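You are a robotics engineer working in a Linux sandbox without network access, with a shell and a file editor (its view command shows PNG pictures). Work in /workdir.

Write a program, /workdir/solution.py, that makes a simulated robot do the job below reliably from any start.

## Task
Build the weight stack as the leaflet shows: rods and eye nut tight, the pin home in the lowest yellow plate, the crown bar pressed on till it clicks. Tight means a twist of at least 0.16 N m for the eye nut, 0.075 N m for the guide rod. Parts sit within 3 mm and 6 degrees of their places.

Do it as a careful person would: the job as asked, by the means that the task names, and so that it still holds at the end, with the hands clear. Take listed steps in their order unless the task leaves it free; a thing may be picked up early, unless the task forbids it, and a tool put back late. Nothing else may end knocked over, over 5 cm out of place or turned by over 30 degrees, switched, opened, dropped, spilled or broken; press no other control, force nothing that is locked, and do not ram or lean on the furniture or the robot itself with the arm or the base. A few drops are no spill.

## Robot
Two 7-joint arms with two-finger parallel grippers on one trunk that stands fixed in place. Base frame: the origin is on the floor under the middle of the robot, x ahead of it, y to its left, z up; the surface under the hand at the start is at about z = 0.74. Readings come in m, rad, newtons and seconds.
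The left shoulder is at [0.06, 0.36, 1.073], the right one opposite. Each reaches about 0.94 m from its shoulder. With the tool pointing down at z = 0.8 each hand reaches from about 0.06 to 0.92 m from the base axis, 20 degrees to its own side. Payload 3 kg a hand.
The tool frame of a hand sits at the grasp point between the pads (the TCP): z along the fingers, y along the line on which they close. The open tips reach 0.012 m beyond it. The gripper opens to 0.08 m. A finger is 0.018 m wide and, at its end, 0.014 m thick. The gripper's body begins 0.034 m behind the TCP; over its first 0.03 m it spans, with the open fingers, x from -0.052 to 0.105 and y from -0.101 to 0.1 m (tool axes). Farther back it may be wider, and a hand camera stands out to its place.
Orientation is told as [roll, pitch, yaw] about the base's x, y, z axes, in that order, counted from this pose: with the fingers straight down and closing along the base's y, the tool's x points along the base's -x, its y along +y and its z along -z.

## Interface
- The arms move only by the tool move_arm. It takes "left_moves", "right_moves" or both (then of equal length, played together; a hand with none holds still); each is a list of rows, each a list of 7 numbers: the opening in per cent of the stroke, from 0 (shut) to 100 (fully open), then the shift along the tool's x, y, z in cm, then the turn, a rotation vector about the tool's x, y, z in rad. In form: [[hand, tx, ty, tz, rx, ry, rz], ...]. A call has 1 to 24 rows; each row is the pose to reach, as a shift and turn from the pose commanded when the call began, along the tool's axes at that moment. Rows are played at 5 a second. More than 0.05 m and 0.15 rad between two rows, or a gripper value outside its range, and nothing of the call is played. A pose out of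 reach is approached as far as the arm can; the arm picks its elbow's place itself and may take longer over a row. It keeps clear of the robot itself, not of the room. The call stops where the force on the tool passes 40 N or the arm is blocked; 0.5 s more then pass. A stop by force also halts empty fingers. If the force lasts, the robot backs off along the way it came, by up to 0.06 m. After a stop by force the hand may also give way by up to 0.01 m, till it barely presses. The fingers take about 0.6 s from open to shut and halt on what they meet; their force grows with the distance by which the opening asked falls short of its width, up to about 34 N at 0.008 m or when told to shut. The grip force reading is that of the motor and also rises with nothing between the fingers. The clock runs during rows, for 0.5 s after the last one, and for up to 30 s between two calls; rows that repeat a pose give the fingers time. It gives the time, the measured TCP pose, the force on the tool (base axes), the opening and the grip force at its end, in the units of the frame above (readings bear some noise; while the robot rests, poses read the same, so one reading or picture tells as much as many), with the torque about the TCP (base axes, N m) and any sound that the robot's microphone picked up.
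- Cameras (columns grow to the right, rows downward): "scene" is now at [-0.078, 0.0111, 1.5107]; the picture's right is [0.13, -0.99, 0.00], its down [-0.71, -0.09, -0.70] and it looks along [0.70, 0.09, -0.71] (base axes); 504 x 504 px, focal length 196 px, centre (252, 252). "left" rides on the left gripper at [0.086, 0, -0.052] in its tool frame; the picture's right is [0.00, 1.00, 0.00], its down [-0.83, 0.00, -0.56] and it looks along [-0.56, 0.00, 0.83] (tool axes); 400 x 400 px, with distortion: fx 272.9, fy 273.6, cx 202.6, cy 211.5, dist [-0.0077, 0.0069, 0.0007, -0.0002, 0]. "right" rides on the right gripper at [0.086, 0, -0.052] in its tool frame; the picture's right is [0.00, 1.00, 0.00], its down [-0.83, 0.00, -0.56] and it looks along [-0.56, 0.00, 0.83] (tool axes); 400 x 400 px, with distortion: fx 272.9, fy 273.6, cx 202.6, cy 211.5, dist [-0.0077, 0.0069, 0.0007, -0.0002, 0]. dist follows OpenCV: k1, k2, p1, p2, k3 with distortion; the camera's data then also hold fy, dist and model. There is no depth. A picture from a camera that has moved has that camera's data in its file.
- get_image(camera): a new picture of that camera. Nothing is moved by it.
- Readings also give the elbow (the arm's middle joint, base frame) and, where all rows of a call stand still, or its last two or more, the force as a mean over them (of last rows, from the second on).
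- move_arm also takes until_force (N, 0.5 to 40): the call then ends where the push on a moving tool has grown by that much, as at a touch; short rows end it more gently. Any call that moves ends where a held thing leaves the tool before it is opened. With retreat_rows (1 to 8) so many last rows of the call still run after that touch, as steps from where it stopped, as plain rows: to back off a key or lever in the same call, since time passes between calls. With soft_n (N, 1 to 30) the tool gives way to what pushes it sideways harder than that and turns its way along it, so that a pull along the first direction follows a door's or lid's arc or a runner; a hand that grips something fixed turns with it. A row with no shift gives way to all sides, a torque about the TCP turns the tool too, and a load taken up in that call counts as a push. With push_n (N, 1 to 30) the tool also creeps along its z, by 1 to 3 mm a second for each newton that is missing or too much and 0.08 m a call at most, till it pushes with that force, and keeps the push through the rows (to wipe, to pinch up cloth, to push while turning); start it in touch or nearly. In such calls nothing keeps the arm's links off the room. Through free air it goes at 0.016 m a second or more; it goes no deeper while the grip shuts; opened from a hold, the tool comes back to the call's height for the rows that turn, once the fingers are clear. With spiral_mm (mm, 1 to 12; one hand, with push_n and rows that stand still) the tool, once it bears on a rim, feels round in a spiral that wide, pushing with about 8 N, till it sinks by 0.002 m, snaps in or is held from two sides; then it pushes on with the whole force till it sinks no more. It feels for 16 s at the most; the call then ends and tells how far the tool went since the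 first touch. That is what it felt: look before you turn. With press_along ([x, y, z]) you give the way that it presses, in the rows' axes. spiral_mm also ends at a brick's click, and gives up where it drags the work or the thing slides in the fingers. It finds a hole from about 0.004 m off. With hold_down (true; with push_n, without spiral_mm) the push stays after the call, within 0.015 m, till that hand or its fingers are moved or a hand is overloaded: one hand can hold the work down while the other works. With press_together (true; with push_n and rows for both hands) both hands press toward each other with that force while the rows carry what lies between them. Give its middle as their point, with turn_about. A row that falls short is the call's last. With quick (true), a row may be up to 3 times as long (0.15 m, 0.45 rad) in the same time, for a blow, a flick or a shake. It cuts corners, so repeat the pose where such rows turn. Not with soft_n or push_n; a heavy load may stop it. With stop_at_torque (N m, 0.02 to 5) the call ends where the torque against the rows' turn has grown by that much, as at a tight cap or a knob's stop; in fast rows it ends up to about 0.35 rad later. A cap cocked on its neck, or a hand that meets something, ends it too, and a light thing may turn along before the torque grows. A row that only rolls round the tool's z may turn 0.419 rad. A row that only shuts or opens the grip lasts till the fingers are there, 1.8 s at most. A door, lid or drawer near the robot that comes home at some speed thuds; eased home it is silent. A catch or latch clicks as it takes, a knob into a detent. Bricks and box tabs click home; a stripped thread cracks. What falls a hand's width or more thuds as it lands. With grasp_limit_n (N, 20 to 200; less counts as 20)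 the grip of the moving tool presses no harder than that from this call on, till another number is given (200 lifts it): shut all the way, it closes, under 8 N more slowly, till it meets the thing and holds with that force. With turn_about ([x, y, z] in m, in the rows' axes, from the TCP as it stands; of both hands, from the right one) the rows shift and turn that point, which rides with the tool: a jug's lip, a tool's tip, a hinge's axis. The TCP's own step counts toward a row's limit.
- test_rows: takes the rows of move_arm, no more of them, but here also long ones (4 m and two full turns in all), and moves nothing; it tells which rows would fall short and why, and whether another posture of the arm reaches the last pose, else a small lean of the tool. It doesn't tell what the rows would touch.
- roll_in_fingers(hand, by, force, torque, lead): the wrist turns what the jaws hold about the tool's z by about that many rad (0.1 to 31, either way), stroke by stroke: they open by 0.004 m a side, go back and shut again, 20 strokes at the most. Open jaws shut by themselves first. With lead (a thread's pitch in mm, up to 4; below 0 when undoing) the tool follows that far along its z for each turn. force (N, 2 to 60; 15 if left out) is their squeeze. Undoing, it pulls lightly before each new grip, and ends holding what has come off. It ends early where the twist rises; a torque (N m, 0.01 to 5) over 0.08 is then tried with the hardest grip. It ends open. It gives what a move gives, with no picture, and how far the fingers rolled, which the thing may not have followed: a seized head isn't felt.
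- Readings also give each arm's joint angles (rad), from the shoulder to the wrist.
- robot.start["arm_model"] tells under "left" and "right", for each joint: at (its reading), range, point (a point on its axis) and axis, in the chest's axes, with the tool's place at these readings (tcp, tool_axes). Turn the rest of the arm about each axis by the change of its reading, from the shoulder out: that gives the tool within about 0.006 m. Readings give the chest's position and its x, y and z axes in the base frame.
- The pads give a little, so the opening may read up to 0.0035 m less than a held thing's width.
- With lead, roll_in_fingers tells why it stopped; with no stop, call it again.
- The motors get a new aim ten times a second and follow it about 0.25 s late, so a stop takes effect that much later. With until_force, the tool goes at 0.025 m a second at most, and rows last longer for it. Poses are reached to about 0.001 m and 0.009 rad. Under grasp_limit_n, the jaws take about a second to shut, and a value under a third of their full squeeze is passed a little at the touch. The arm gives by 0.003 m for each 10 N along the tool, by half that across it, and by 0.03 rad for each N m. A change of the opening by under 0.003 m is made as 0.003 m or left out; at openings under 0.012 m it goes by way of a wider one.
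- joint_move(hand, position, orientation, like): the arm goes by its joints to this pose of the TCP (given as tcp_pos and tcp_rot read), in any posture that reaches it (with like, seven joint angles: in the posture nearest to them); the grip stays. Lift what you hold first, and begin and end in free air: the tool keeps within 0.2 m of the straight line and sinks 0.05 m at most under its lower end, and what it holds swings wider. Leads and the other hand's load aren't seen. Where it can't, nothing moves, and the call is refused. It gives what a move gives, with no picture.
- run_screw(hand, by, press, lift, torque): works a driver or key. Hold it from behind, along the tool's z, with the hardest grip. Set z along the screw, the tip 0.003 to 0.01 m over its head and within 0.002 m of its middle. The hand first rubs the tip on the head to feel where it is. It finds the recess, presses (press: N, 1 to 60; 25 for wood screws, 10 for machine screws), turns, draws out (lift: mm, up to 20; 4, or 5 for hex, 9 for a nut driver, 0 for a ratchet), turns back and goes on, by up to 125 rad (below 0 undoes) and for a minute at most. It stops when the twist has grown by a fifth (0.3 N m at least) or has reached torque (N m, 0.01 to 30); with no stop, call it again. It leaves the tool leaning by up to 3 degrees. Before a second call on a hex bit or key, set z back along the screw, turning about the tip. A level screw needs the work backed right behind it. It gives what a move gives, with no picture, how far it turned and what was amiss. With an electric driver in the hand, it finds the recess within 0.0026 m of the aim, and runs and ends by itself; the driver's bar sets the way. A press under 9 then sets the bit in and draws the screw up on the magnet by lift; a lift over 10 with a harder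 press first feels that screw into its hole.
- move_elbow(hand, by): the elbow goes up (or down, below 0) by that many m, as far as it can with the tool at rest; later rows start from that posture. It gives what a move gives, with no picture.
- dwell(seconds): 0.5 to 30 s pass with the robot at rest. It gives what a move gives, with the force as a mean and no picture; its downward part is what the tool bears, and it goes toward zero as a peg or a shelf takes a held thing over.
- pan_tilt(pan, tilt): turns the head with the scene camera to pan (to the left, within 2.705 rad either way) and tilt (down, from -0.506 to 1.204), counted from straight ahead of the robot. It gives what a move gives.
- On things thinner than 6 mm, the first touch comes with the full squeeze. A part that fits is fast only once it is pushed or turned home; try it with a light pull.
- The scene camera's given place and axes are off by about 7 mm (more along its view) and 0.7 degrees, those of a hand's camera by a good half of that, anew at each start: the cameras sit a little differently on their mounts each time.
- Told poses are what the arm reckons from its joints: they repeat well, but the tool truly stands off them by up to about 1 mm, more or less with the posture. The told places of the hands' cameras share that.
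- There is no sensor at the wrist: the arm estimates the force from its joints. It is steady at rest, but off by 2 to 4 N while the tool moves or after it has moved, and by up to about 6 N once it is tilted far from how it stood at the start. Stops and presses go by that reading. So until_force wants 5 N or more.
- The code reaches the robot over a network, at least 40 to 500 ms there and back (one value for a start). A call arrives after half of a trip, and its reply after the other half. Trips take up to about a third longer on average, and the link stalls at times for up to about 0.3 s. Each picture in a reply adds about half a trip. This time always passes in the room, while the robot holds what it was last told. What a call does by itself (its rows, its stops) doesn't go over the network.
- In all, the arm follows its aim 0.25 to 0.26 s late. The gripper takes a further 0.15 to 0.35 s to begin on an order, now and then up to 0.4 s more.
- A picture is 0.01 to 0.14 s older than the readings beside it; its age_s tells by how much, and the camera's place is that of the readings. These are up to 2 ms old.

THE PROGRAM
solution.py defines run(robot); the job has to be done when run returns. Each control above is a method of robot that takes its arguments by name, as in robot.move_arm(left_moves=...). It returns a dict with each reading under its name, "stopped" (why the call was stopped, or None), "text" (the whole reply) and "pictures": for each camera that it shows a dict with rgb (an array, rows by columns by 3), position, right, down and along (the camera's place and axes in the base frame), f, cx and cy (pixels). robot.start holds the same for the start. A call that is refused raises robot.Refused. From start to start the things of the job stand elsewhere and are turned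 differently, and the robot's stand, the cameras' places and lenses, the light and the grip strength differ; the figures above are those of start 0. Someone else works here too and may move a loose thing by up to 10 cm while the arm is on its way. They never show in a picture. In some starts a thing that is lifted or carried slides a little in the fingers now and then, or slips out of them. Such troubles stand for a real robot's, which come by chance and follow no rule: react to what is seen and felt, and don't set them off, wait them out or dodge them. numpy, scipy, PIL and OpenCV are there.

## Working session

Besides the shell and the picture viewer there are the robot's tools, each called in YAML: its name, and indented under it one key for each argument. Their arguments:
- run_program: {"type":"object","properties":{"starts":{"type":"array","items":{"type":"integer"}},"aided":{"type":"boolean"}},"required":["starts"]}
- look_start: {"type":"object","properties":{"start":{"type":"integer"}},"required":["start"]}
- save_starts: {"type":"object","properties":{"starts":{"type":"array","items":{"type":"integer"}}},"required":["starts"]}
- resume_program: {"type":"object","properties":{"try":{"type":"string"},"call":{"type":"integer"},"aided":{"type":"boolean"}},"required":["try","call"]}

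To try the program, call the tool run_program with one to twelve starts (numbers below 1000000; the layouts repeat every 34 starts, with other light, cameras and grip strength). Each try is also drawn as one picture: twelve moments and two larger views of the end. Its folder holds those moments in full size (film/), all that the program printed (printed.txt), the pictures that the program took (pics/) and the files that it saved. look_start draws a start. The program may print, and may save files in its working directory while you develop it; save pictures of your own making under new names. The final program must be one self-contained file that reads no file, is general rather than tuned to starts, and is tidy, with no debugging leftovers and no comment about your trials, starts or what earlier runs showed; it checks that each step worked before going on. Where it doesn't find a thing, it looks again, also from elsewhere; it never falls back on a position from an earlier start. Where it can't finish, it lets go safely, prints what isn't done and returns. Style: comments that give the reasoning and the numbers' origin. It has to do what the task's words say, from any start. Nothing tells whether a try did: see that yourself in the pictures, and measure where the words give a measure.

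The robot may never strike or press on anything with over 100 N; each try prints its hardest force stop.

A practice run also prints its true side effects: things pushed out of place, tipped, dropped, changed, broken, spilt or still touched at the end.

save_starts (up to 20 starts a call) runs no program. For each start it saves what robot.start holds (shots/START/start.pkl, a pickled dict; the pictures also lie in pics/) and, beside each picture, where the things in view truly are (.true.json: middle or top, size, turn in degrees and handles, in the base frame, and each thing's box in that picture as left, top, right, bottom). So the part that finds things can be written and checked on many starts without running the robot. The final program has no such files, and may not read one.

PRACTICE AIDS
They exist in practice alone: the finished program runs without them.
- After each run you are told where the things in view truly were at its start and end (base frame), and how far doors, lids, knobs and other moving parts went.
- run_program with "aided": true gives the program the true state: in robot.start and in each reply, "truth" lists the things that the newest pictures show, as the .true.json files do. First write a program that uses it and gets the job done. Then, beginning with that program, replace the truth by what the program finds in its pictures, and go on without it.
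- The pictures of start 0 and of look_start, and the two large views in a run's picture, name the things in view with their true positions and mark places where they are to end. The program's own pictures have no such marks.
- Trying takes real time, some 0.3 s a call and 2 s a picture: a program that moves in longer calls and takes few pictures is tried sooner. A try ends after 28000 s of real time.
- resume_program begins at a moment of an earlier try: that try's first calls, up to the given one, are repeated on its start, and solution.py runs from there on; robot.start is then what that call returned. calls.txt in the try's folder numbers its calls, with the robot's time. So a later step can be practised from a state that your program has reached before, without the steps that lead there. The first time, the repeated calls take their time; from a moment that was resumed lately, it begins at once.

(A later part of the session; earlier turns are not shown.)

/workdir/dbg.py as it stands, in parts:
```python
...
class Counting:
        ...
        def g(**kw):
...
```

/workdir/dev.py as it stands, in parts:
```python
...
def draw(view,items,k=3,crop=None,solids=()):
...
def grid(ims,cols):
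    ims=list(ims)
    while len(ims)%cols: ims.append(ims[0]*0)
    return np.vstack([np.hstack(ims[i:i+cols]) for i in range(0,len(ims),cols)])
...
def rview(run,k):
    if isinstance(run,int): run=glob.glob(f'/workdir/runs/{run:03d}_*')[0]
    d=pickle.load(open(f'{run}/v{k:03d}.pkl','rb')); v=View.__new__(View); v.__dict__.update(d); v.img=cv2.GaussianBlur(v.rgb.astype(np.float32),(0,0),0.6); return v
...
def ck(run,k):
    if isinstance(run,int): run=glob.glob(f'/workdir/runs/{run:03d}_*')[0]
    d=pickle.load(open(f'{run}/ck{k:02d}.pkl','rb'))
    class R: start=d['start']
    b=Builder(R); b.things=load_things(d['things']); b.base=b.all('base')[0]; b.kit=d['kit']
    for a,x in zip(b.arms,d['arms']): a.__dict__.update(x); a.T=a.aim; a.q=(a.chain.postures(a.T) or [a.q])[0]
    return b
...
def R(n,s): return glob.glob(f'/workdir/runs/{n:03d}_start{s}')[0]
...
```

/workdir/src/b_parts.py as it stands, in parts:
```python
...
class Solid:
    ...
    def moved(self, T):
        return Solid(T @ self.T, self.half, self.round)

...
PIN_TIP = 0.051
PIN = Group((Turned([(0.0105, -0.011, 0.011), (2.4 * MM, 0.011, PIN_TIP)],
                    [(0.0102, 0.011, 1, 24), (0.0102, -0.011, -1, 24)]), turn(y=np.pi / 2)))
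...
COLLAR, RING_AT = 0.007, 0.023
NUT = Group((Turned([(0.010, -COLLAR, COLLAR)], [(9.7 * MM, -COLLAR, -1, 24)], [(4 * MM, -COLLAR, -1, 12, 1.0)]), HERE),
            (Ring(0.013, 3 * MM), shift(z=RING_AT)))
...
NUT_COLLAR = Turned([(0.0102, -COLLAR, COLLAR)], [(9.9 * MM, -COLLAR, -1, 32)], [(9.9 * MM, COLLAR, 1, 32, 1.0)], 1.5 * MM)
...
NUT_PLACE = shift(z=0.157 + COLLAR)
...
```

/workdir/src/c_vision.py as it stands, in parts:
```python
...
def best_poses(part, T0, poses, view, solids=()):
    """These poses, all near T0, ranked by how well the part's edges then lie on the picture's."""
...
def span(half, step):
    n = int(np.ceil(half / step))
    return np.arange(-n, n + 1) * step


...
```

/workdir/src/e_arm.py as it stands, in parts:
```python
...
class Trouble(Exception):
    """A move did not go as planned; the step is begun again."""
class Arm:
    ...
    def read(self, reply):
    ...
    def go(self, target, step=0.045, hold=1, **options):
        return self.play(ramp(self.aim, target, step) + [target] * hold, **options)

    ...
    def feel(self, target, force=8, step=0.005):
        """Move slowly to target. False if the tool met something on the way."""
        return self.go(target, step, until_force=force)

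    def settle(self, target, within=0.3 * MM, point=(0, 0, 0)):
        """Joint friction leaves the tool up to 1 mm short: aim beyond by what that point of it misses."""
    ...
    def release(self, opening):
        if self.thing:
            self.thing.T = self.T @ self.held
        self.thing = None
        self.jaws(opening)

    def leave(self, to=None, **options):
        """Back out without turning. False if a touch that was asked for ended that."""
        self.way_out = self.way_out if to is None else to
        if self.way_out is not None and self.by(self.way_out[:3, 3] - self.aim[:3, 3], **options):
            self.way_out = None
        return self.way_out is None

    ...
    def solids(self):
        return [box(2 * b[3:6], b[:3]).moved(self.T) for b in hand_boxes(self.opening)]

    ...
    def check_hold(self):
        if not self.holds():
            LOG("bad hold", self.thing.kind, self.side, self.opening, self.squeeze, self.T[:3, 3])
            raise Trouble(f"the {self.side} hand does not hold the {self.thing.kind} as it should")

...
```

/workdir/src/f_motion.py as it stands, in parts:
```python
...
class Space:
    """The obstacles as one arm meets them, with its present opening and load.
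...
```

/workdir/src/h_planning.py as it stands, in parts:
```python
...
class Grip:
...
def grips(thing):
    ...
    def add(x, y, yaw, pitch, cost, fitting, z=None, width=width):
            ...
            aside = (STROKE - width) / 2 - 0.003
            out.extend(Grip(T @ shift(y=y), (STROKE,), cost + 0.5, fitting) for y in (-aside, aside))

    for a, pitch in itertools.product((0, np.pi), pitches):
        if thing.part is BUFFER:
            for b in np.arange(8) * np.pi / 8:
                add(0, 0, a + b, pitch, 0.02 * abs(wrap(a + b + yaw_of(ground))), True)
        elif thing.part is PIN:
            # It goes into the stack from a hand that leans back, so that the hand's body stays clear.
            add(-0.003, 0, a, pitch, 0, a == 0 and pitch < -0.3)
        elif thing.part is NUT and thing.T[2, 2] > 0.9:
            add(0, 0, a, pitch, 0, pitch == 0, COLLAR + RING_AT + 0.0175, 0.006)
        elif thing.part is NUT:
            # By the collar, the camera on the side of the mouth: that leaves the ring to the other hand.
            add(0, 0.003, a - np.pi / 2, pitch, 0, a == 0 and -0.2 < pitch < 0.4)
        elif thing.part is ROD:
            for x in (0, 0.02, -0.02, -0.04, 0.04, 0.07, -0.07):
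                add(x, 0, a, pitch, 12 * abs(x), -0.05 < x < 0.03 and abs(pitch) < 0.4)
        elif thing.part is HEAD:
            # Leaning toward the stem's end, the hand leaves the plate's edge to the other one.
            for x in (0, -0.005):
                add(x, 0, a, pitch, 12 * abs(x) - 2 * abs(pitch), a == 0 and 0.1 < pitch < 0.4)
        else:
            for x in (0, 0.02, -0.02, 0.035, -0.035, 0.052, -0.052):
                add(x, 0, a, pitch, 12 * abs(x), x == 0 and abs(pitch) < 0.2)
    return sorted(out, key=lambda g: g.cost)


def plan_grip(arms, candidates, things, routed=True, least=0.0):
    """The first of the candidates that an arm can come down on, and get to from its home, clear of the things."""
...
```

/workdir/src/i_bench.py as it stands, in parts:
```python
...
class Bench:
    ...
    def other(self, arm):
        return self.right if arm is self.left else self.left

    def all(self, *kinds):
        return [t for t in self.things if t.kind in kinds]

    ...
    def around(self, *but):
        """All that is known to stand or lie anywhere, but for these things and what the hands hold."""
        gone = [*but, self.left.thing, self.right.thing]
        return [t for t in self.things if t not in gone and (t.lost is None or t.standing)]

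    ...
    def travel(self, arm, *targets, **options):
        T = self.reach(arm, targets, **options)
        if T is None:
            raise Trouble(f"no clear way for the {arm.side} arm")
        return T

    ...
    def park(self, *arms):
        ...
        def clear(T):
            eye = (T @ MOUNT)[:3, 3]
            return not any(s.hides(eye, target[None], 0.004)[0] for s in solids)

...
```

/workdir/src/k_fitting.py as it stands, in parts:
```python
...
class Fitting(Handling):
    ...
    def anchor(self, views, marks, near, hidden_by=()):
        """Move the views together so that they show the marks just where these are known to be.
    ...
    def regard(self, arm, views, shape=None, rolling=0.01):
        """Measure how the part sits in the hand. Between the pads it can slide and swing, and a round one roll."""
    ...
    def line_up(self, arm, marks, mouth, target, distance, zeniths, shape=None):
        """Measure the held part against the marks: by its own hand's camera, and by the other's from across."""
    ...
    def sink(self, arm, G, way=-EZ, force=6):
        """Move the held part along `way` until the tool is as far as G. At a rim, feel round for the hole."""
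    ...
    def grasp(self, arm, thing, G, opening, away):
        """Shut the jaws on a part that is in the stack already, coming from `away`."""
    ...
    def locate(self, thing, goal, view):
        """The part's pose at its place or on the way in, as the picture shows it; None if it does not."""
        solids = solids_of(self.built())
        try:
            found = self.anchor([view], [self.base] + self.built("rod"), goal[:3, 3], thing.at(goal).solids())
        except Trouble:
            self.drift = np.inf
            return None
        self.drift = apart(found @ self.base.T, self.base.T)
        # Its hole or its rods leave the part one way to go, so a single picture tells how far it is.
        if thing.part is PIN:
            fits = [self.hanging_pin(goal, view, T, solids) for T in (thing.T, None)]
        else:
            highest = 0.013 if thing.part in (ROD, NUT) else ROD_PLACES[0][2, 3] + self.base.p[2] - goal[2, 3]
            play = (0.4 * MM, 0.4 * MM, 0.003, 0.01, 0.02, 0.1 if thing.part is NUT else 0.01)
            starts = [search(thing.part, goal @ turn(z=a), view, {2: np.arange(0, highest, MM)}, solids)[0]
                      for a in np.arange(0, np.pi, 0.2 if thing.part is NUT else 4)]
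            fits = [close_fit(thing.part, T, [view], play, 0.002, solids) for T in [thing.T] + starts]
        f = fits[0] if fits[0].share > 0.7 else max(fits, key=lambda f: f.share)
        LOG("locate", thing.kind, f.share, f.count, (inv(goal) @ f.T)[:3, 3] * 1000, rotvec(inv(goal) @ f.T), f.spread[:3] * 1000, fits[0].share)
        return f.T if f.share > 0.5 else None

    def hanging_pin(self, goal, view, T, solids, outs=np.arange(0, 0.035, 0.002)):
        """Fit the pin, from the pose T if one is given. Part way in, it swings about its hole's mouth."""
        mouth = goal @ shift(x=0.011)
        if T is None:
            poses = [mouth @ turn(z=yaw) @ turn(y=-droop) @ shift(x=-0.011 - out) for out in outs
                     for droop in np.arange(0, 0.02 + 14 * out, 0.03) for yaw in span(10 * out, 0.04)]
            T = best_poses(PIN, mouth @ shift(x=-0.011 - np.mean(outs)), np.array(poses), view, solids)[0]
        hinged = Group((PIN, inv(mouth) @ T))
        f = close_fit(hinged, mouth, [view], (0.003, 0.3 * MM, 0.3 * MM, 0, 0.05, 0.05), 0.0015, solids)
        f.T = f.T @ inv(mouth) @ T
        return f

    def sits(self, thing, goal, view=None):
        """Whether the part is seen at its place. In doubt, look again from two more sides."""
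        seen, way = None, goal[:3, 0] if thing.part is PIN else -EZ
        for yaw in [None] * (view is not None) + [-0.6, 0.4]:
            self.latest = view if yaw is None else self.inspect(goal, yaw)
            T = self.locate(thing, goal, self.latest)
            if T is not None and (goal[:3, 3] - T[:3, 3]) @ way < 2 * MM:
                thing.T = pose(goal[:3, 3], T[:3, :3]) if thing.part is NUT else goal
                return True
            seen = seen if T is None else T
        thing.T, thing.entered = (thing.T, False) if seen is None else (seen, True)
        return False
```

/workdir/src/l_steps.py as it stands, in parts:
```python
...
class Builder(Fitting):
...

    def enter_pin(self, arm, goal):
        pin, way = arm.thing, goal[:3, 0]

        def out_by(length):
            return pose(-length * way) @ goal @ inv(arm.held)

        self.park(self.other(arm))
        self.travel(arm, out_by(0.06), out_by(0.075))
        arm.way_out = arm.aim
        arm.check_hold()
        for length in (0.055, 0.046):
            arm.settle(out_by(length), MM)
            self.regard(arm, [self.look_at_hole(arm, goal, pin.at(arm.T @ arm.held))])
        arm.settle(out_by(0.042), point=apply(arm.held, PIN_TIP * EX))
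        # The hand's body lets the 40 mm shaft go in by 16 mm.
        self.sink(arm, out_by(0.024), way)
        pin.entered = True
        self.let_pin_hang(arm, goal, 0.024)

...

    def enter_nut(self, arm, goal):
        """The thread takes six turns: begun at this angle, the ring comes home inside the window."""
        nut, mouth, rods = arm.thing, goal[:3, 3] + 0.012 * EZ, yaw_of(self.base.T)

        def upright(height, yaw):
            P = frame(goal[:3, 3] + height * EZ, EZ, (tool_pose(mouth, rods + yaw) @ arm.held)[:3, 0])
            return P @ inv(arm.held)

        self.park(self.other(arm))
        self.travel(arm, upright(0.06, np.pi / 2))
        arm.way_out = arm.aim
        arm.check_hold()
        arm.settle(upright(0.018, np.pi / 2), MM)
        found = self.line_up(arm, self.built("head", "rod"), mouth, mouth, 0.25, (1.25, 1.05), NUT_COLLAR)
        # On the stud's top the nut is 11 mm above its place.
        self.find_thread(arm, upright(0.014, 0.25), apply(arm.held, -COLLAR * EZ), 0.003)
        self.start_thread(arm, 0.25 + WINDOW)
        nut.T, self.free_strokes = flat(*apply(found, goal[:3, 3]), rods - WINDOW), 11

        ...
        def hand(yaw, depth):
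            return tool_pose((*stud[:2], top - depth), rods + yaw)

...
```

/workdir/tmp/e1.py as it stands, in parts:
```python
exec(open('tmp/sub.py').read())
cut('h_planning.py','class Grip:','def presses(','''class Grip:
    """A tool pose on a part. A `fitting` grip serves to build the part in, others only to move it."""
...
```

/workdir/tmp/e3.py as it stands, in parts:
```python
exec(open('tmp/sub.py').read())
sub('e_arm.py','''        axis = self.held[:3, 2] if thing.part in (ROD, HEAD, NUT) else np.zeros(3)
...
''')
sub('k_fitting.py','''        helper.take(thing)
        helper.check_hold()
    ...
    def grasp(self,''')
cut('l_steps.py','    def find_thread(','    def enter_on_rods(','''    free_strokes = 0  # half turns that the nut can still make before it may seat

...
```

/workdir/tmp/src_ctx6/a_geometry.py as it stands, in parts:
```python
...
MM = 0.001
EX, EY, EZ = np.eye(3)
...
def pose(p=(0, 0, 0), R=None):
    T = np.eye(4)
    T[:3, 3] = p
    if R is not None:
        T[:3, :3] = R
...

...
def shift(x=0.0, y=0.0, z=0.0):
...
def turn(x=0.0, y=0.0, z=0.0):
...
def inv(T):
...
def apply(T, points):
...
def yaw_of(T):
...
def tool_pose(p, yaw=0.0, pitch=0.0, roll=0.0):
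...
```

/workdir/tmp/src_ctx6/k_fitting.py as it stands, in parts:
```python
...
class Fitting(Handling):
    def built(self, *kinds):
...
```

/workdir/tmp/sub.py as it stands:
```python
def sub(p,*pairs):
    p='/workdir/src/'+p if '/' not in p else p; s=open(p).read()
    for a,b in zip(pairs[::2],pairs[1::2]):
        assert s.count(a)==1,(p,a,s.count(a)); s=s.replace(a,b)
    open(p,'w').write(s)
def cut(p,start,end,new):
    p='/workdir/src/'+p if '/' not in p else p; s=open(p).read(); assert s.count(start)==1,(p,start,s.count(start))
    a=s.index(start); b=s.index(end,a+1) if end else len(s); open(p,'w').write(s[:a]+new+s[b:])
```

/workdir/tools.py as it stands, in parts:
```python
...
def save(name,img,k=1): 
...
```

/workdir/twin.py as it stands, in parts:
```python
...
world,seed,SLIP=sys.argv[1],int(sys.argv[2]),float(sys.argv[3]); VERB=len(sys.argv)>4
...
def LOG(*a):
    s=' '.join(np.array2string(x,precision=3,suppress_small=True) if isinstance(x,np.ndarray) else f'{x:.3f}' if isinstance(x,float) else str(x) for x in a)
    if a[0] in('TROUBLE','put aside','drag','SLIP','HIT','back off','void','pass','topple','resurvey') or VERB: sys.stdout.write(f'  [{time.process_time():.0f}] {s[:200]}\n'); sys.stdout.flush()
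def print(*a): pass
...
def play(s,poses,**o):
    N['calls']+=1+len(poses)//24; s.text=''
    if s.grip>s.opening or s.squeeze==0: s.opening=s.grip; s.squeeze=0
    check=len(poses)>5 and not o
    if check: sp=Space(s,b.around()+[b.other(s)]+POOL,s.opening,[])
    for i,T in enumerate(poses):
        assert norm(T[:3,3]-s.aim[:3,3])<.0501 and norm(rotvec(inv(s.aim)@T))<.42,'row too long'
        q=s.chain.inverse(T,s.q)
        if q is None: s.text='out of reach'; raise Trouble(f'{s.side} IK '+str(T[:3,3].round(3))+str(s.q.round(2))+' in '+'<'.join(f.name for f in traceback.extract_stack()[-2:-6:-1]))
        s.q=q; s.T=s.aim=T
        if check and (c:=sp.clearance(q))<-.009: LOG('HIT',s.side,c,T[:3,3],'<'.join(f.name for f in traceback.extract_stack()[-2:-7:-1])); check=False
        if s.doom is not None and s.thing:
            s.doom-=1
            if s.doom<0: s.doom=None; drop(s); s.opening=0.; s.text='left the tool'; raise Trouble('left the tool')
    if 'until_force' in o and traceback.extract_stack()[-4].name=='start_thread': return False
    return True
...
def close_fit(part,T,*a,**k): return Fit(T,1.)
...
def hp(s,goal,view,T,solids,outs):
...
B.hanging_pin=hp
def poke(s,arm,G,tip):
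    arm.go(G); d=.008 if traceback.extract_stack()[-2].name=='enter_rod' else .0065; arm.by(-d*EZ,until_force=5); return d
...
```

```bash
cd /workdir; grep -hE 'pin push|hanging|regard pin|caught pin|locate pin' runs/03[345]_*/log.txt | cut -c1-200 | head -50; grep -hE 'touch nut|nut turned|regard nut' runs/03[2345]_*/log.txt | cut -c1-200
```

```text
[674 1705s v1] regard pin 0.9524 21 [ 2.1 -0.  -1.2] [0.0038 0.0158 0.0106] [0.457 0.083 0.408] [0.0096 0.0131 0.0068]
[681 1715s v2] hanging 0.7955 [ 0.819 -0.015  0.099] [-0.0003 -0.1223 -0.0159]
[688 1728s v2] pin push [-0.49   0.108 -0.23 ] [-1.8 -2.9  3.4] False
[689 1730s v2] pin push [-0.0897  0.1085 -0.2296] [-12.   -5.7   4.1] True
[674 1705s v1] regard pin 0.9474 19 [ 1.6 -0.8 -0.1] [ 0.0001  0.0135 -0.0014] [0.826 0.096 0.765] [0.0097 0.0223 0.0071]
[681 1715s v2] hanging 0.7391 [-0.0203  0.0004 -0.0029] [-0.0007 -0.1366 -0.0099]
[688 1728s v2] pin push [-0.538  0.015 -0.388] [-2.5 -2.3  2.8]
[689 1730s v2] pin push [-0.2472 -0.0069 -0.2963] [-4.1 -3.   3.3]
[690 1732s v2] pin push [ 0.359 -0.069 -0.416] [-6.9 -3.6  4.2]
[691 1734s v2] pin push [ 0.752 -0.081 -0.329] [-4.8 -3.7  4.4]
[695 1741s v3] locate pin 1 25 [ 1.4  1.9 -1.7] [-0.     -0.0064  0.0007] [0.94  0.75  0.687] 1
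[697 1745s v4] locate pin 1 27 [ 0.749  1.229 -1.323] [-0.0001 -0.0077 -0.0241] [0.938 0.485 0.629] 1
[732 1654s v122] regard pin 1 23 [ 2.9  0.1 -1.4] [-0.0003  0.006  -0.0009] [0.2589 0.0762 0.1967] [0.0096 0.0071 0.006 ]
[737 1660s v123] hanging 0.7381 [0.882 0.003 0.124] [ 0.0001 -0.1449 -0.0016]
[744 1671s v123] pin push [ 0.2199 -0.1094 -0.2283] [-2.4 -1.6 -0.7]
[745 1673s v123] pin push [ 0.52  -0.209 -0.228] [-3.2 -1.5  0.4]
[749 1678s v124] locate pin 1 25 [ 1.2  0.6 -1.7] [ 0.     -0.0408 -0.0061] [0.469 0.383 0.332] 1
[787 2277s v125] regard pin 1 15 [-7.   0.5  4.8] [ 0.0002 -0.1346  0.002 ] [1.155 0.129 1.346] [0.0098 0.0389 0.0083]
[792 2286s v125] caught pin [-0.0095 -0.0003  0.0015] [ 1.5  0.2 -0.4]
[796 2309s v126] hanging 0.05556 [ 0.1015 -0.0101 -0.0185] [ 0.0011  0.1887 -0.0931]
[801 2316s v127] locate pin 0.26 50 [-26.    0.   -0.1] [ 0.0004 -0.175  -0.0038] [0.325 0.376 0.373] 0.2273
[803 2321s v128] locate pin 0.4186 43 [-21.4  -0.   -8.3] [-0.0003  0.06    0.0109] [0.661 0.283 0.538] 0.3636
[875 2474s v151] regard pin 1 14 [-1.7  0.6 -0.5] [0.0016 0.0176 0.006 ] [1.442 0.12  1.154] [0.0097 0.0324 0.0075]
[882 2485s v152] hanging 0.6905 [-0.1942 -0.0003 -0.0274] [ 0.0001 -0.137  -0.0011]
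[889 2500s v152] pin push [-0.2537 -0.0813  0.1636] [ 0.5 -0.7 -1.1]
[890 2502s v152] pin push [-0.1559 -0.0725  0.146 ] [ 0.1  0.2 -1.5]
[894 2508s v153] locate pin 0.9615 26 [-0.38   0.033 -0.316] [ 0.     -0.0331  0.0029] [0.462 0.382 0.333] 0.9615
[699 1833s v107] regard pin 1 15 [-0.501  0.424 -0.743] [0.0021 0.0147 0.0069] [1.451 0.119 1.202] [0.0097 0.0323 0.0077]
[706 1843s v108] hanging 0.7381 [1.6 0.  0.2] [ 0.0004 -0.1164  0.0147]
[713 1858s v108] pin push [-1.7  0.1 -0. ] [-1.1 -2.1  1.9]
[714 1860s v108] pin push [-1.6 -0.1 -0. ] [-2.1 -2.2  2.1]
[718 1866s v109] locate pin 1 26 [-0.837  0.154 -0.729] [ 0.     -0.0363 -0.0024] [0.494 0.385 0.342] 1
[678 1597s v111] regard pin 1 17 [ 1.287  1.336 -0.869] [0.0012 0.0026 0.0063] [1.114 0.107 1.052] [0.0097 0.0287 0.0074]
[685 1607s v112] hanging 0.2885 [0.742 0.076 0.151] [-0.0008 -0.2176  0.1167]
[690 1614s v113] locate pin 0.5769 52 [-27.9  -0.2  -2.2] [-0.0001 -0.0387  0.0054] [0.378 0.394 0.367] 0.381
[692 1618s v114] locate pin 0.74 50 [-21.6  -0.7  -9.3] [-0.0004 -0.2351  0.0043] [0.287 0.343 0.356] 0.2292
[696 1626s v115] locate pin 0.5192 52 [-25.5  -0.1  -2.5] [ 0.0008 -0.1534 -0.0111] [0.235 0.422 0.321] 0.3673
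[700 1630s v116] locate pin 0.6731 52 [-25.7  -0.2  -2.9] [-0.0002 -0.0644  0.0034] [0.237 0.432 0.318] 0.3061
[704 1634s v117] locate pin 0.5769 52 [-25.6  -0.   -2.8] [ 0.0002 -0.0627 -0.0041] [0.238 0.431 0.31 ] 0.3061
[708 1637s v118] locate pin 0.6154 52 [-25.6  -0.1  -2.8] [-0.0001 -0.0611  0.0014] [0.237 0.432 0.319] 0.3265
[712 1640s v119] locate pin 0.5769 52 [-25.6  -0.1  -2.9] [-0.0001 -0.0645  0.001 ] [0.239 0.433 0.313] 0.2857
[733 1825s v9] regard nut 0.7778 81 [ 4.8  0.  -2.4] [ 0.009  -0.0401  0.0053] [0.2587 0.1746 0.1466] [0.005  0.0082 0.0083]
[739 1837s v9] touch nut [ 0.116  0.061 -1.328] [-0.8  0.9  1.6]
[741 1844s v9] nut turned [0.5 0.5 6.7] [4.2 0.2 2.8] [-0.14 -0.21 -0.08] [ 0.5  0.4  0.2  1.8 -0.1  1.  -2.4]
[734 1826s v9] regard nut 0.8169 71 [ 0.731 -1.492 -0.039] [-0.0122 -0.0114 -0.0064] [0.2473 0.1953 0.1526] [0.0056 0.0078 0.0084]
[740 1839s v9] touch nut [ 0.3 -0.8  2.2] [1.8 1.2 1.9]
[742 1850s v9] touch nut [-1.6  1.3 -1.3] [ 2.4 -0.5  0.5]
[743 1854s v9] nut turned [1.6 1.9 8. ] [ 1.2  0.5 48.6] [7.4 1.3 2.7] [-0.23 -0.21 -0.06] [ 0.7  0.4  0.   1.8 -0.   0.9 -1.9]
[736 1834s v10] regard nut 0.7429 70 [ 1.008  0.164 -0.875] [0.0127 0.0107 0.0088] [0.2814 0.1937 0.152 ] [0.0056 0.0087 0.0087]
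[742 1849s v10] touch nut [0.7 0.1 2. ] [1.8 1.1 0.2]
[744 1860s v10] touch nut [ 0.3  1.9 -1.7] [ 1.6  1.6 -0.1]
[745 1864s v10] nut turned [2.1 0.9 7.7] [ 6.1 -0.6  5. ]
[983 2833s v167] regard nut 0.6667 66 [-3.3  0.7 -1. ] [-0.0276  0.1237 -0.0111] [0.347 0.205 0.162] [0.0059 0.0103 0.0086]
[989 2848s v167] touch nut [ 0.457  0.244 -0.461] [-0.1 -2.3  1.2]
[990 2852s v167] nut turned [0.4 0.4 8.8] [ 1.1 -5.   4.9]
[1018 2920s v172] regard nut 0.7069 58 [-5.2 -0.3 -2. ] [-0.0175  0.0895 -0.0108] [0.36  0.223 0.157] [0.0058 0.0104 0.0087]
[1024 2935s v172] touch nut [0.9 0.2 1.5] [ 0.5 -1.2 -1.8]
[1026 2948s v172] touch nut [ 0.3 -4.6 -2.2] [-0.3 -0.4 -1.8]
```

```bash
cd /workdir; cat > tmp/e4.py <<'EOF'
exec(open('tmp/sub.py').read())
sub('h_planning.py','''            add(-0.003, 0, a, pitch, 0, a == 0 and pitch < -0.3)
''','''            add(-0.003, 0, a, pitch, 0, False)
''','''    return sorted(out, key=lambda g: g.cost)


def plan_grip''','''    # The pin goes into the stack held far back, by a hand that leans back as far as its camera may over the table.
    for pitch in (-0.4, -0.33) if thing.part is PIN else ():
        add(-0.012, 0, 0, pitch, 2 * pitch, True)
    return sorted(out, key=lambda g: g.cost)


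def plan_grip''','''            # It goes into the stack from a hand that leans back, so that the hand's body stays clear.
''','')
cut('l_steps.py','    def enter_pin(','    def enter_nut(','''    def slide_pin(self, arm, goal):
        """Slide the held pin in as far as the hand's body allows. True if that is all the way; else it is let go."""
        pin, space = arm.thing, Space(arm, self.around(), 0.034)
        outs = np.arange(0, 0.025, MM)
        out = next((d for d in outs if space.hand(goal @ shift(x=-d) @ inv(arm.held)) >= -0.002), outs[-1])
        LOG("slide pin", out)
        self.sink(arm, goal @ shift(x=-max(out, 0.003)) @ inv(arm.held), goal[:3, 0])
        pin.entered = True
        if out > 0:
            arm.release(0.034)
            # Its knob droops by the play in the hole, much less once the tip has reached the far wall.
            pin.T = goal @ shift(x=0.011) @ turn(y=-np.interp(out, (0.012, 0.018), (0.04, 0.13))) @ shift(x=-0.011 - out)
        return out == 0

    def enter_pin(self, arm, goal):
        def out_by(length):
            return goal @ shift(x=-length) @ inv(arm.held)

        self.park(self.other(arm))
        self.travel(arm, out_by(0.065), out_by(0.08))
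        arm.way_out = arm.aim
        arm.check_hold()
        arm.settle(out_by(0.05), MM)
        hole = apply(goal, 0.011 * EX)
        self.line_up(arm, self.built("red", "yellow", "green"), hole, apply(goal, -0.012 * EX), 0.22, (1.1, 0.9))
        arm.settle(out_by(0.042), point=apply(arm.held, PIN_TIP * EX))
        self.slide_pin(arm, goal)

    def push_pin(self, arm, pin, goal):
        """Taken anew and leaning back by 32 degrees, the hand can follow the knob right up to the plate."""
        way = goal[:3, 0]

        def short(T):
            return (goal[:3, 3] - T[:3, 3]) @ way

        for _ in range(3):
            if not arm.thing:
                G = tool_pose(apply(pin.T, (-0.015, 0, 0.005)), yaw_of(pin.T), -0.55 - np.clip(pin.T[2, 0], 0, 0.05))
                self.grasp(arm, pin, G, 0.034, 0.02 * EZ - 0.05 * way)
                arm.settle(pose(-way * short(pin.T)) @ goal @ inv(arm.held))
            if self.slide_pin(arm, goal):
                break
        else:
            raise Trouble("the hand cannot follow the pin home")
        for force in (8, 14, 20):
            arm.feel(pose(way * (short(arm.aim @ arm.held) + 0.012)) @ arm.aim, force, 0.002)
            LOG("pin push", ((arm.T @ arm.held)[:3, 3] - goal[:3, 3]) * 1000, arm.force)
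            if force > 8 and short(arm.T @ arm.held) < 0.002:
                break
        arm.release(0.034)
        pin.T = goal
        arm.leave()

''')
cut('k_fitting.py','    def hanging_pin(','    def sits(','''    def hanging_pin(self, goal, view, solids):
        """Poses that the pin may have part way in, the likeliest first: it swings about its hole's mouth."""
        mouth = goal @ shift(x=0.011)
        poses = [mouth @ turn(z=yaw) @ turn(y=-droop) @ shift(x=-0.011 - out) for out in np.arange(0, 0.035, 0.002)
                 for droop in np.arange(0, 0.02 + 12 * out, 0.03) for yaw in span(8 * out, 0.04)]
        return best_poses(PIN, goal @ shift(x=-0.015), np.array(poses), view, solids)

''')
sub('k_fitting.py','''            fits = [self.hanging_pin(goal, view, T, solids) for T in (thing.T, None)]
        else:
''','''            play, starts = (0.003, 0.5 * MM, 0.7 * MM, 0, 0.05, 0.03), list(self.hanging_pin(goal, view, solids)[:3])
        else:
''','''            fits = [close_fit(thing.part, T, [view], play, 0.002, solids) for T in [thing.T] + starts]
''','''        fits = [close_fit(thing.part, T, [view], play, 0.002, solids) for T in [thing.T] + starts]
''')
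cut('/workdir/twin.py','def hp(','def poke(','')
sub('/workdir/twin.py',"""traceback.extract_stack()[-4].name=='start_thread': return False""","""(traceback.extract_stack()[-4].name=='start_thread' or traceback.extract_stack()[-4].name=='drag' and o['until_force']==5): return False""","'void','pass',","'void','pass','slide pin',")
EOF
python3 tmp/e4.py; cat > tw.sh <<'EOF'
#!/bin/bash
# tw.sh SEED SLIP worlds... -> tmp/tw/WORLD_SEED.txt
export OMP_NUM_THREADS=1 OPENBLAS_NUM_THREADS=1; cd /workdir; mkdir -p tmp/tw; S=$1; P=$2; shift; shift
printf '%s\n' "$@" | xargs -P ${J:-2} -I{} sh -c "timeout 1500 nice python3 twin.py {} $S $P > tmp/tw/{}_$S.txt 2>&1"
EOF
chmod +x tw.sh; ./tw.sh 0 0 24_1 35_2 35_7 35_13; cat tmp/tw/*_0.txt | cut -c1-200
```

```text
== 24_1 seed 0 missing []
  [1] put aside pin [0.455 0.101 0.75 ] 1.571 0.000 True
  [5] drag crown right [ 0.75  -0.093  0.746] [ 0.705 -0.018  0.746] 0.000 [ 0.  0. -1.]
  [6] put aside crown [ 0.38  -0.024  0.746] -0.000 0.000 True
  [10] drag nut right [ 0.904 -0.284  0.751] [ 0.739 -0.209  0.751] 0.080 [ 0.401 -0.169 -0.9  ]
  [11] put aside nut [ 0.455 -0.324  0.751] -0.785 0.000 True
  [17] put aside yellow [ 0.43  -0.424  0.746] 3.142 0.000 True
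  [21] put aside pin [0.455 0.101 0.75 ] 0.000 0.000 True
  [21] slide pin 0.012
  [21] TROUBLE pin right IK [ 0.503 -0.04   0.829][ 0.65  0.39 -0.09  2.29 -1.4   0.23  1.92] in go<feel<grasp<push_pin
  [21] TROUBLE pin no clear way for the right arm
  [21] TROUBLE pin no clear way for the right arm
  [22] TROUBLE pin no clear way for the right arm
  [22] TROUBLE pin no clear way for the right arm
  [22] TROUBLE pin no clear way for the right arm
  [22] TROUBLE pin no clear way for the right arm
  [23] TROUBLE pin no clear way for the right arm
  [23] TROUBLE pin no clear way for the right arm
  [23] TROUBLE pin no clear way for the right arm
RESULT 24_1 seed 0: FAIL step 15 Hopeless('the pin could not be put in its place') cpu 23 {'calls': 445, 'looks': 102}
== 35_13 seed 0 missing []
  [1] put aside nut [ 0.538 -0.024  0.747] 0.000 0.000 True
  [2] put aside pin [0.538 0.151 0.75 ] 0.785 0.000 True
  [3] drag crown left [0.845 0.098 0.746] [0.815 0.098 0.746] 0.000 [ 0.28  -0.093 -0.955]
  [4] put aside crown [0.688 0.326 0.746] 0.000 0.000 True
  [14] put aside red [ 0.663 -0.249  0.746] 0.000 0.000 True
  [19] TROUBLE no clear way for the right arm
  [24] TROUBLE no clear way for the right arm
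  [29] TROUBLE no clear way for the right arm
  [34] TROUBLE no clear way for the right arm
  [40] TROUBLE no clear way for the right arm
  [45] TROUBLE no clear way for the right arm
  [55] TROUBLE yellow no clear way for the right arm
  [59] TROUBLE yellow no clear way for the right arm
  [64] TROUBLE yellow no clear way for the right arm
  [68] TROUBLE yellow no clear way for the right arm
  [73] TROUBLE yellow no clear way for the right arm
  [77] TROUBLE yellow no clear way for the right arm
  [82] TROUBLE yellow no clear way for the right arm
  [87] TROUBLE yellow no clear way for the right arm
  [91] TROUBLE yellow no clear way for the right arm
  [96] TROUBLE yellow no clear way for the right arm
RESULT 35_13 seed 0: FAIL step 9 Hopeless('the yellow could not be put in its place') cpu 96 {'calls': 309, 'looks': 86}
== 35_2 seed 0 missing []
  [1] put aside yellow [ 0.455 -0.175  0.746] 1.571 0.000 True
  [20] drag crown left [ 0.73  -0.039  0.746] [ 0.699 -0.036  0.746] 0.000 [ 0.  0. -1.]
  [21] put aside crown [0.355 0.025 0.746] 0.785 0.000 True
  [28] put aside yellow [ 0.48  -0.4    0.746] 2.356 0.000 True
  [30] put aside green [0.58  0.225 0.746] -0.000 0.000 True
  [32] slide pin 0.012
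  [32] TROUBLE pin left IK [ 0.504 -0.04   0.829][ 0.78  0.48 -0.07  2.14 -1.14  0.32  1.79] in go<feel<grasp<push_pin
  [32] TROUBLE pin no clear way for the right arm
  [33] TROUBLE pin no clear way for the right arm
  [33] TROUBLE pin no clear way for the right arm
  [33] TROUBLE pin no clear way for the right arm
  [33] TROUBLE pin no clear way for the right arm
  [33] TROUBLE pin no clear way for the right arm
  [34] TROUBLE pin no clear way for the right arm
  [34] TROUBLE pin no clear way for the right arm
  [34] TROUBLE pin no clear way for the right arm
RESULT 35_2 seed 0: FAIL step 15 Hopeless('the pin could not be put in its place') cpu 34 {'calls': 417, 'looks': 91}
== 35_7 seed 0 missing []
  [1] put aside yellow [ 0.49  -0.174  0.746] 1.571 0.000 True
  [1] put aside red [0.49  0.076 0.746] -0.000 0.000 True
  [2] put aside crown [ 0.44  -0.074  0.746] 0.785 0.000 True
  [2] put aside pin [0.415 0.001 0.75 ] 3.142 0.000 True
  [9] put aside yellow [ 0.49  -0.449  0.746] -0.785 0.000 True
  [11] put aside green [0.69  0.401 0.746] -0.000 0.000 True
  [13] slide pin 0.012
  [13] slide pin 0.000
  [14] drag nut right [ 0.832 -0.404  0.751] [ 0.832 -0.359  0.751] 0.000 [ 0.  0. -1.]
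  [14] pass right nut
RESULT 35_7 seed 0: OK cpu 17 {'calls': 545, 'looks': 107, 'rolled': 3.101592653589793}
```

```bash
cd /workdir; cat > tmp/n1.py <<'EOF'
exec(open('dev.py').read())
ims=[]
for run,ckn,ks in ((R(35,22),18,(166,167)),(R(35,22),18,(171,172)),(R(33,1),None,(9,10)),(R(34,1),None,None)):
    if ckn is None: continue
    b=ck(run,ckn); V=[rview(run,k) for k in ks]; own=V[0]; arm=b.left if own.side=='left' else b.right
    arm.thing=b.all('nut')[0]; arm.T=own.T; arm.opening=own.opening
    goal=b.base.T@NUT_PLACE; mouth=goal[:3,3]+.012*EZ
    for shape in (NUT,NUT_COLLAR):
        V=[rview(run,k) for k in ks]; arm.held=own.held
        load=[s.moved(arm.T) for s in arm.load]
        b.anchor([V[0]],b.built('head','rod'),mouth,load); b.anchor([V[1]],b.built('head','rod'),mouth,load+arm.solids())
        b.regard(arm,V[::-1],shape); print('   foot',apply(arm.held,-COLLAR*EZ)*1000,'axis',arm.held[:3,2])
        ims+=[draw(v,[(shape,arm.T@arm.held)],4,300) for v in V]
save('tmp/a.png',grid(ims,4)) if False else cv2.imwrite('tmp/a.png',grid(ims,4)[...,::-1])
EOF
python3 tmp/n1.py
```

```text
anchor 0.6595744680851063 188 [-1.2586 -1.3076 -0.2595] [-0.0045  0.0019 -0.018 ] [0.0566 0.0427 0.0751]
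anchor 0.7716049382716049 162 [-1.1037 -1.4932  0.0536] [-0.0008 -0.0016 -0.0186] [0.1351 0.3331 0.1571]
regard nut 0.6666666666666666 66 [-3.285   0.6529 -0.9929] [-0.0276  0.1237 -0.0111] [0.3469 0.2052 0.162 ] [0.0059 0.0103 0.0086] 0.5675675675675675
   foot [ 2.4863  2.3706 46.3879] axis [-0.1226 -0.0304 -0.992 ]
anchor 0.6595744680851063 188 [-1.2586 -1.3076 -0.2595] [-0.0045  0.0019 -0.018 ] [0.0566 0.0427 0.0751]
anchor 0.7716049382716049 162 [-1.1037 -1.4932  0.0536] [-0.0008 -0.0016 -0.0186] [0.1351 0.3331 0.1571]
regard nut 0.6106870229007634 131 [ 0.8501  1.6531 -0.6275] [-0.013   0.0166  0.    ] [0.3417 0.2613 0.1056] [0.0067 0.0087 0.01  ] 0.6106870229007634
   foot [ 1.5103  2.7077 47.1182] axis [-0.0157 -0.0165 -0.9997]
anchor 0.6545454545454545 165 [-1.2163 -0.8201 -0.4653] [-0.0015  0.0004 -0.0198] [0.0578 0.0454 0.0834]
anchor 0.8198757763975155 161 [-1.1659 -0.9364 -0.2697] [ 0.0002  0.0012 -0.0158] [0.1474 0.346  0.1701]
regard nut 0.7068965517241379 58 [-5.208  -0.3259 -2.0051] [-0.0175  0.0895 -0.0108] [0.3602 0.2233 0.1569] [0.0058 0.0104 0.0087] 0.6461538461538462
   foot [-1.5499  0.4981 45.1745] axis [-0.0826 -0.0191 -0.9964]
anchor 0.6545454545454545 165 [-1.2163 -0.8201 -0.4653] [-0.0015  0.0004 -0.0198] [0.0578 0.0454 0.0834]
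anchor 0.8198757763975155 161 [-1.1659 -0.9364 -0.2697] [ 0.0002  0.0012 -0.0158] [0.1474 0.346  0.1701]
regard nut 0.6030534351145038 131 [-1.3872  1.3395 -1.3393] [0.0092 0.0065 0.    ] [0.3228 0.2564 0.0953] [0.0064 0.0086 0.01  ] 0.6030534351145038
   foot [-1.6619  0.918  45.9864] axis [ 0.0005  0.0072 -1.    ]
```

```bash
cd /workdir && ls && wc -l src/*.py && cat mk.sh tw.sh && ls runs | tail -5
```

```text
__pycache__
dbg.py
dev.py
exp1.py
exp2.py
exp3.py
exp4.py
exp5.py
exp6.py
exp7.py
exp8.py
exp9.py
fix0.pkl
geo0.py
geo1.py
geo2.py
geo3.py
geo4.py
geo5.py
geo6.py
h0.py
lg.sh
mk.sh
mkexp.sh
mont.py
pics
runs
shots
show.py
sim.py
solution.py
src
start0
tmp
tools.py
tw.sh
twin.py
w0.py
    84 src/a_geometry.py
   220 src/b_parts.py
   248 src/c_vision.py
   137 src/d_kinematics.py
   194 src/e_arm.py
   157 src/f_motion.py
   398 src/g_finding.py
   199 src/h_planning.py
   312 src/i_bench.py
   246 src/j_handling.py
   213 src/k_fitting.py
   440 src/l_steps.py
  2848 total
#!/bin/bash
# ./mk.sh [run checkpoint [stop]]  -> dev solution.py
cd /workdir; R=None
if [ -n "$1" ] && [ "$1" != "-" ]; then F=$(ls -d /workdir/runs/$1*/ck$(printf %02d $2).pkl); R="'$F'"; python3 -c "import pickle;d=pickle.load(open('$F','rb'));print('try','$F'.split('/')[3],'call',d['call'],'step',d['step'])"; fi
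(cat src/*.py dbg.py; echo "RESUME=$R"; echo "STOP=${3:-99}"; cat extra.py 2>/dev/null) > solution.py; python3 -m py_compile solution.py
#!/bin/bash
# tw.sh SEED SLIP worlds... -> tmp/tw/WORLD_SEED.txt
export OMP_NUM_THREADS=1 OPENBLAS_NUM_THREADS=1; cd /workdir; mkdir -p tmp/tw; S=$1; P=$2; shift; shift
printf '%s\n' "$@" | xargs -P ${J:-2} -I{} sh -c "timeout 1500 nice python3 twin.py {} $S $P > tmp/tw/{}_$S.txt 2>&1"
037_start23
037_start25
037_start26
037_start27
037_start28
```

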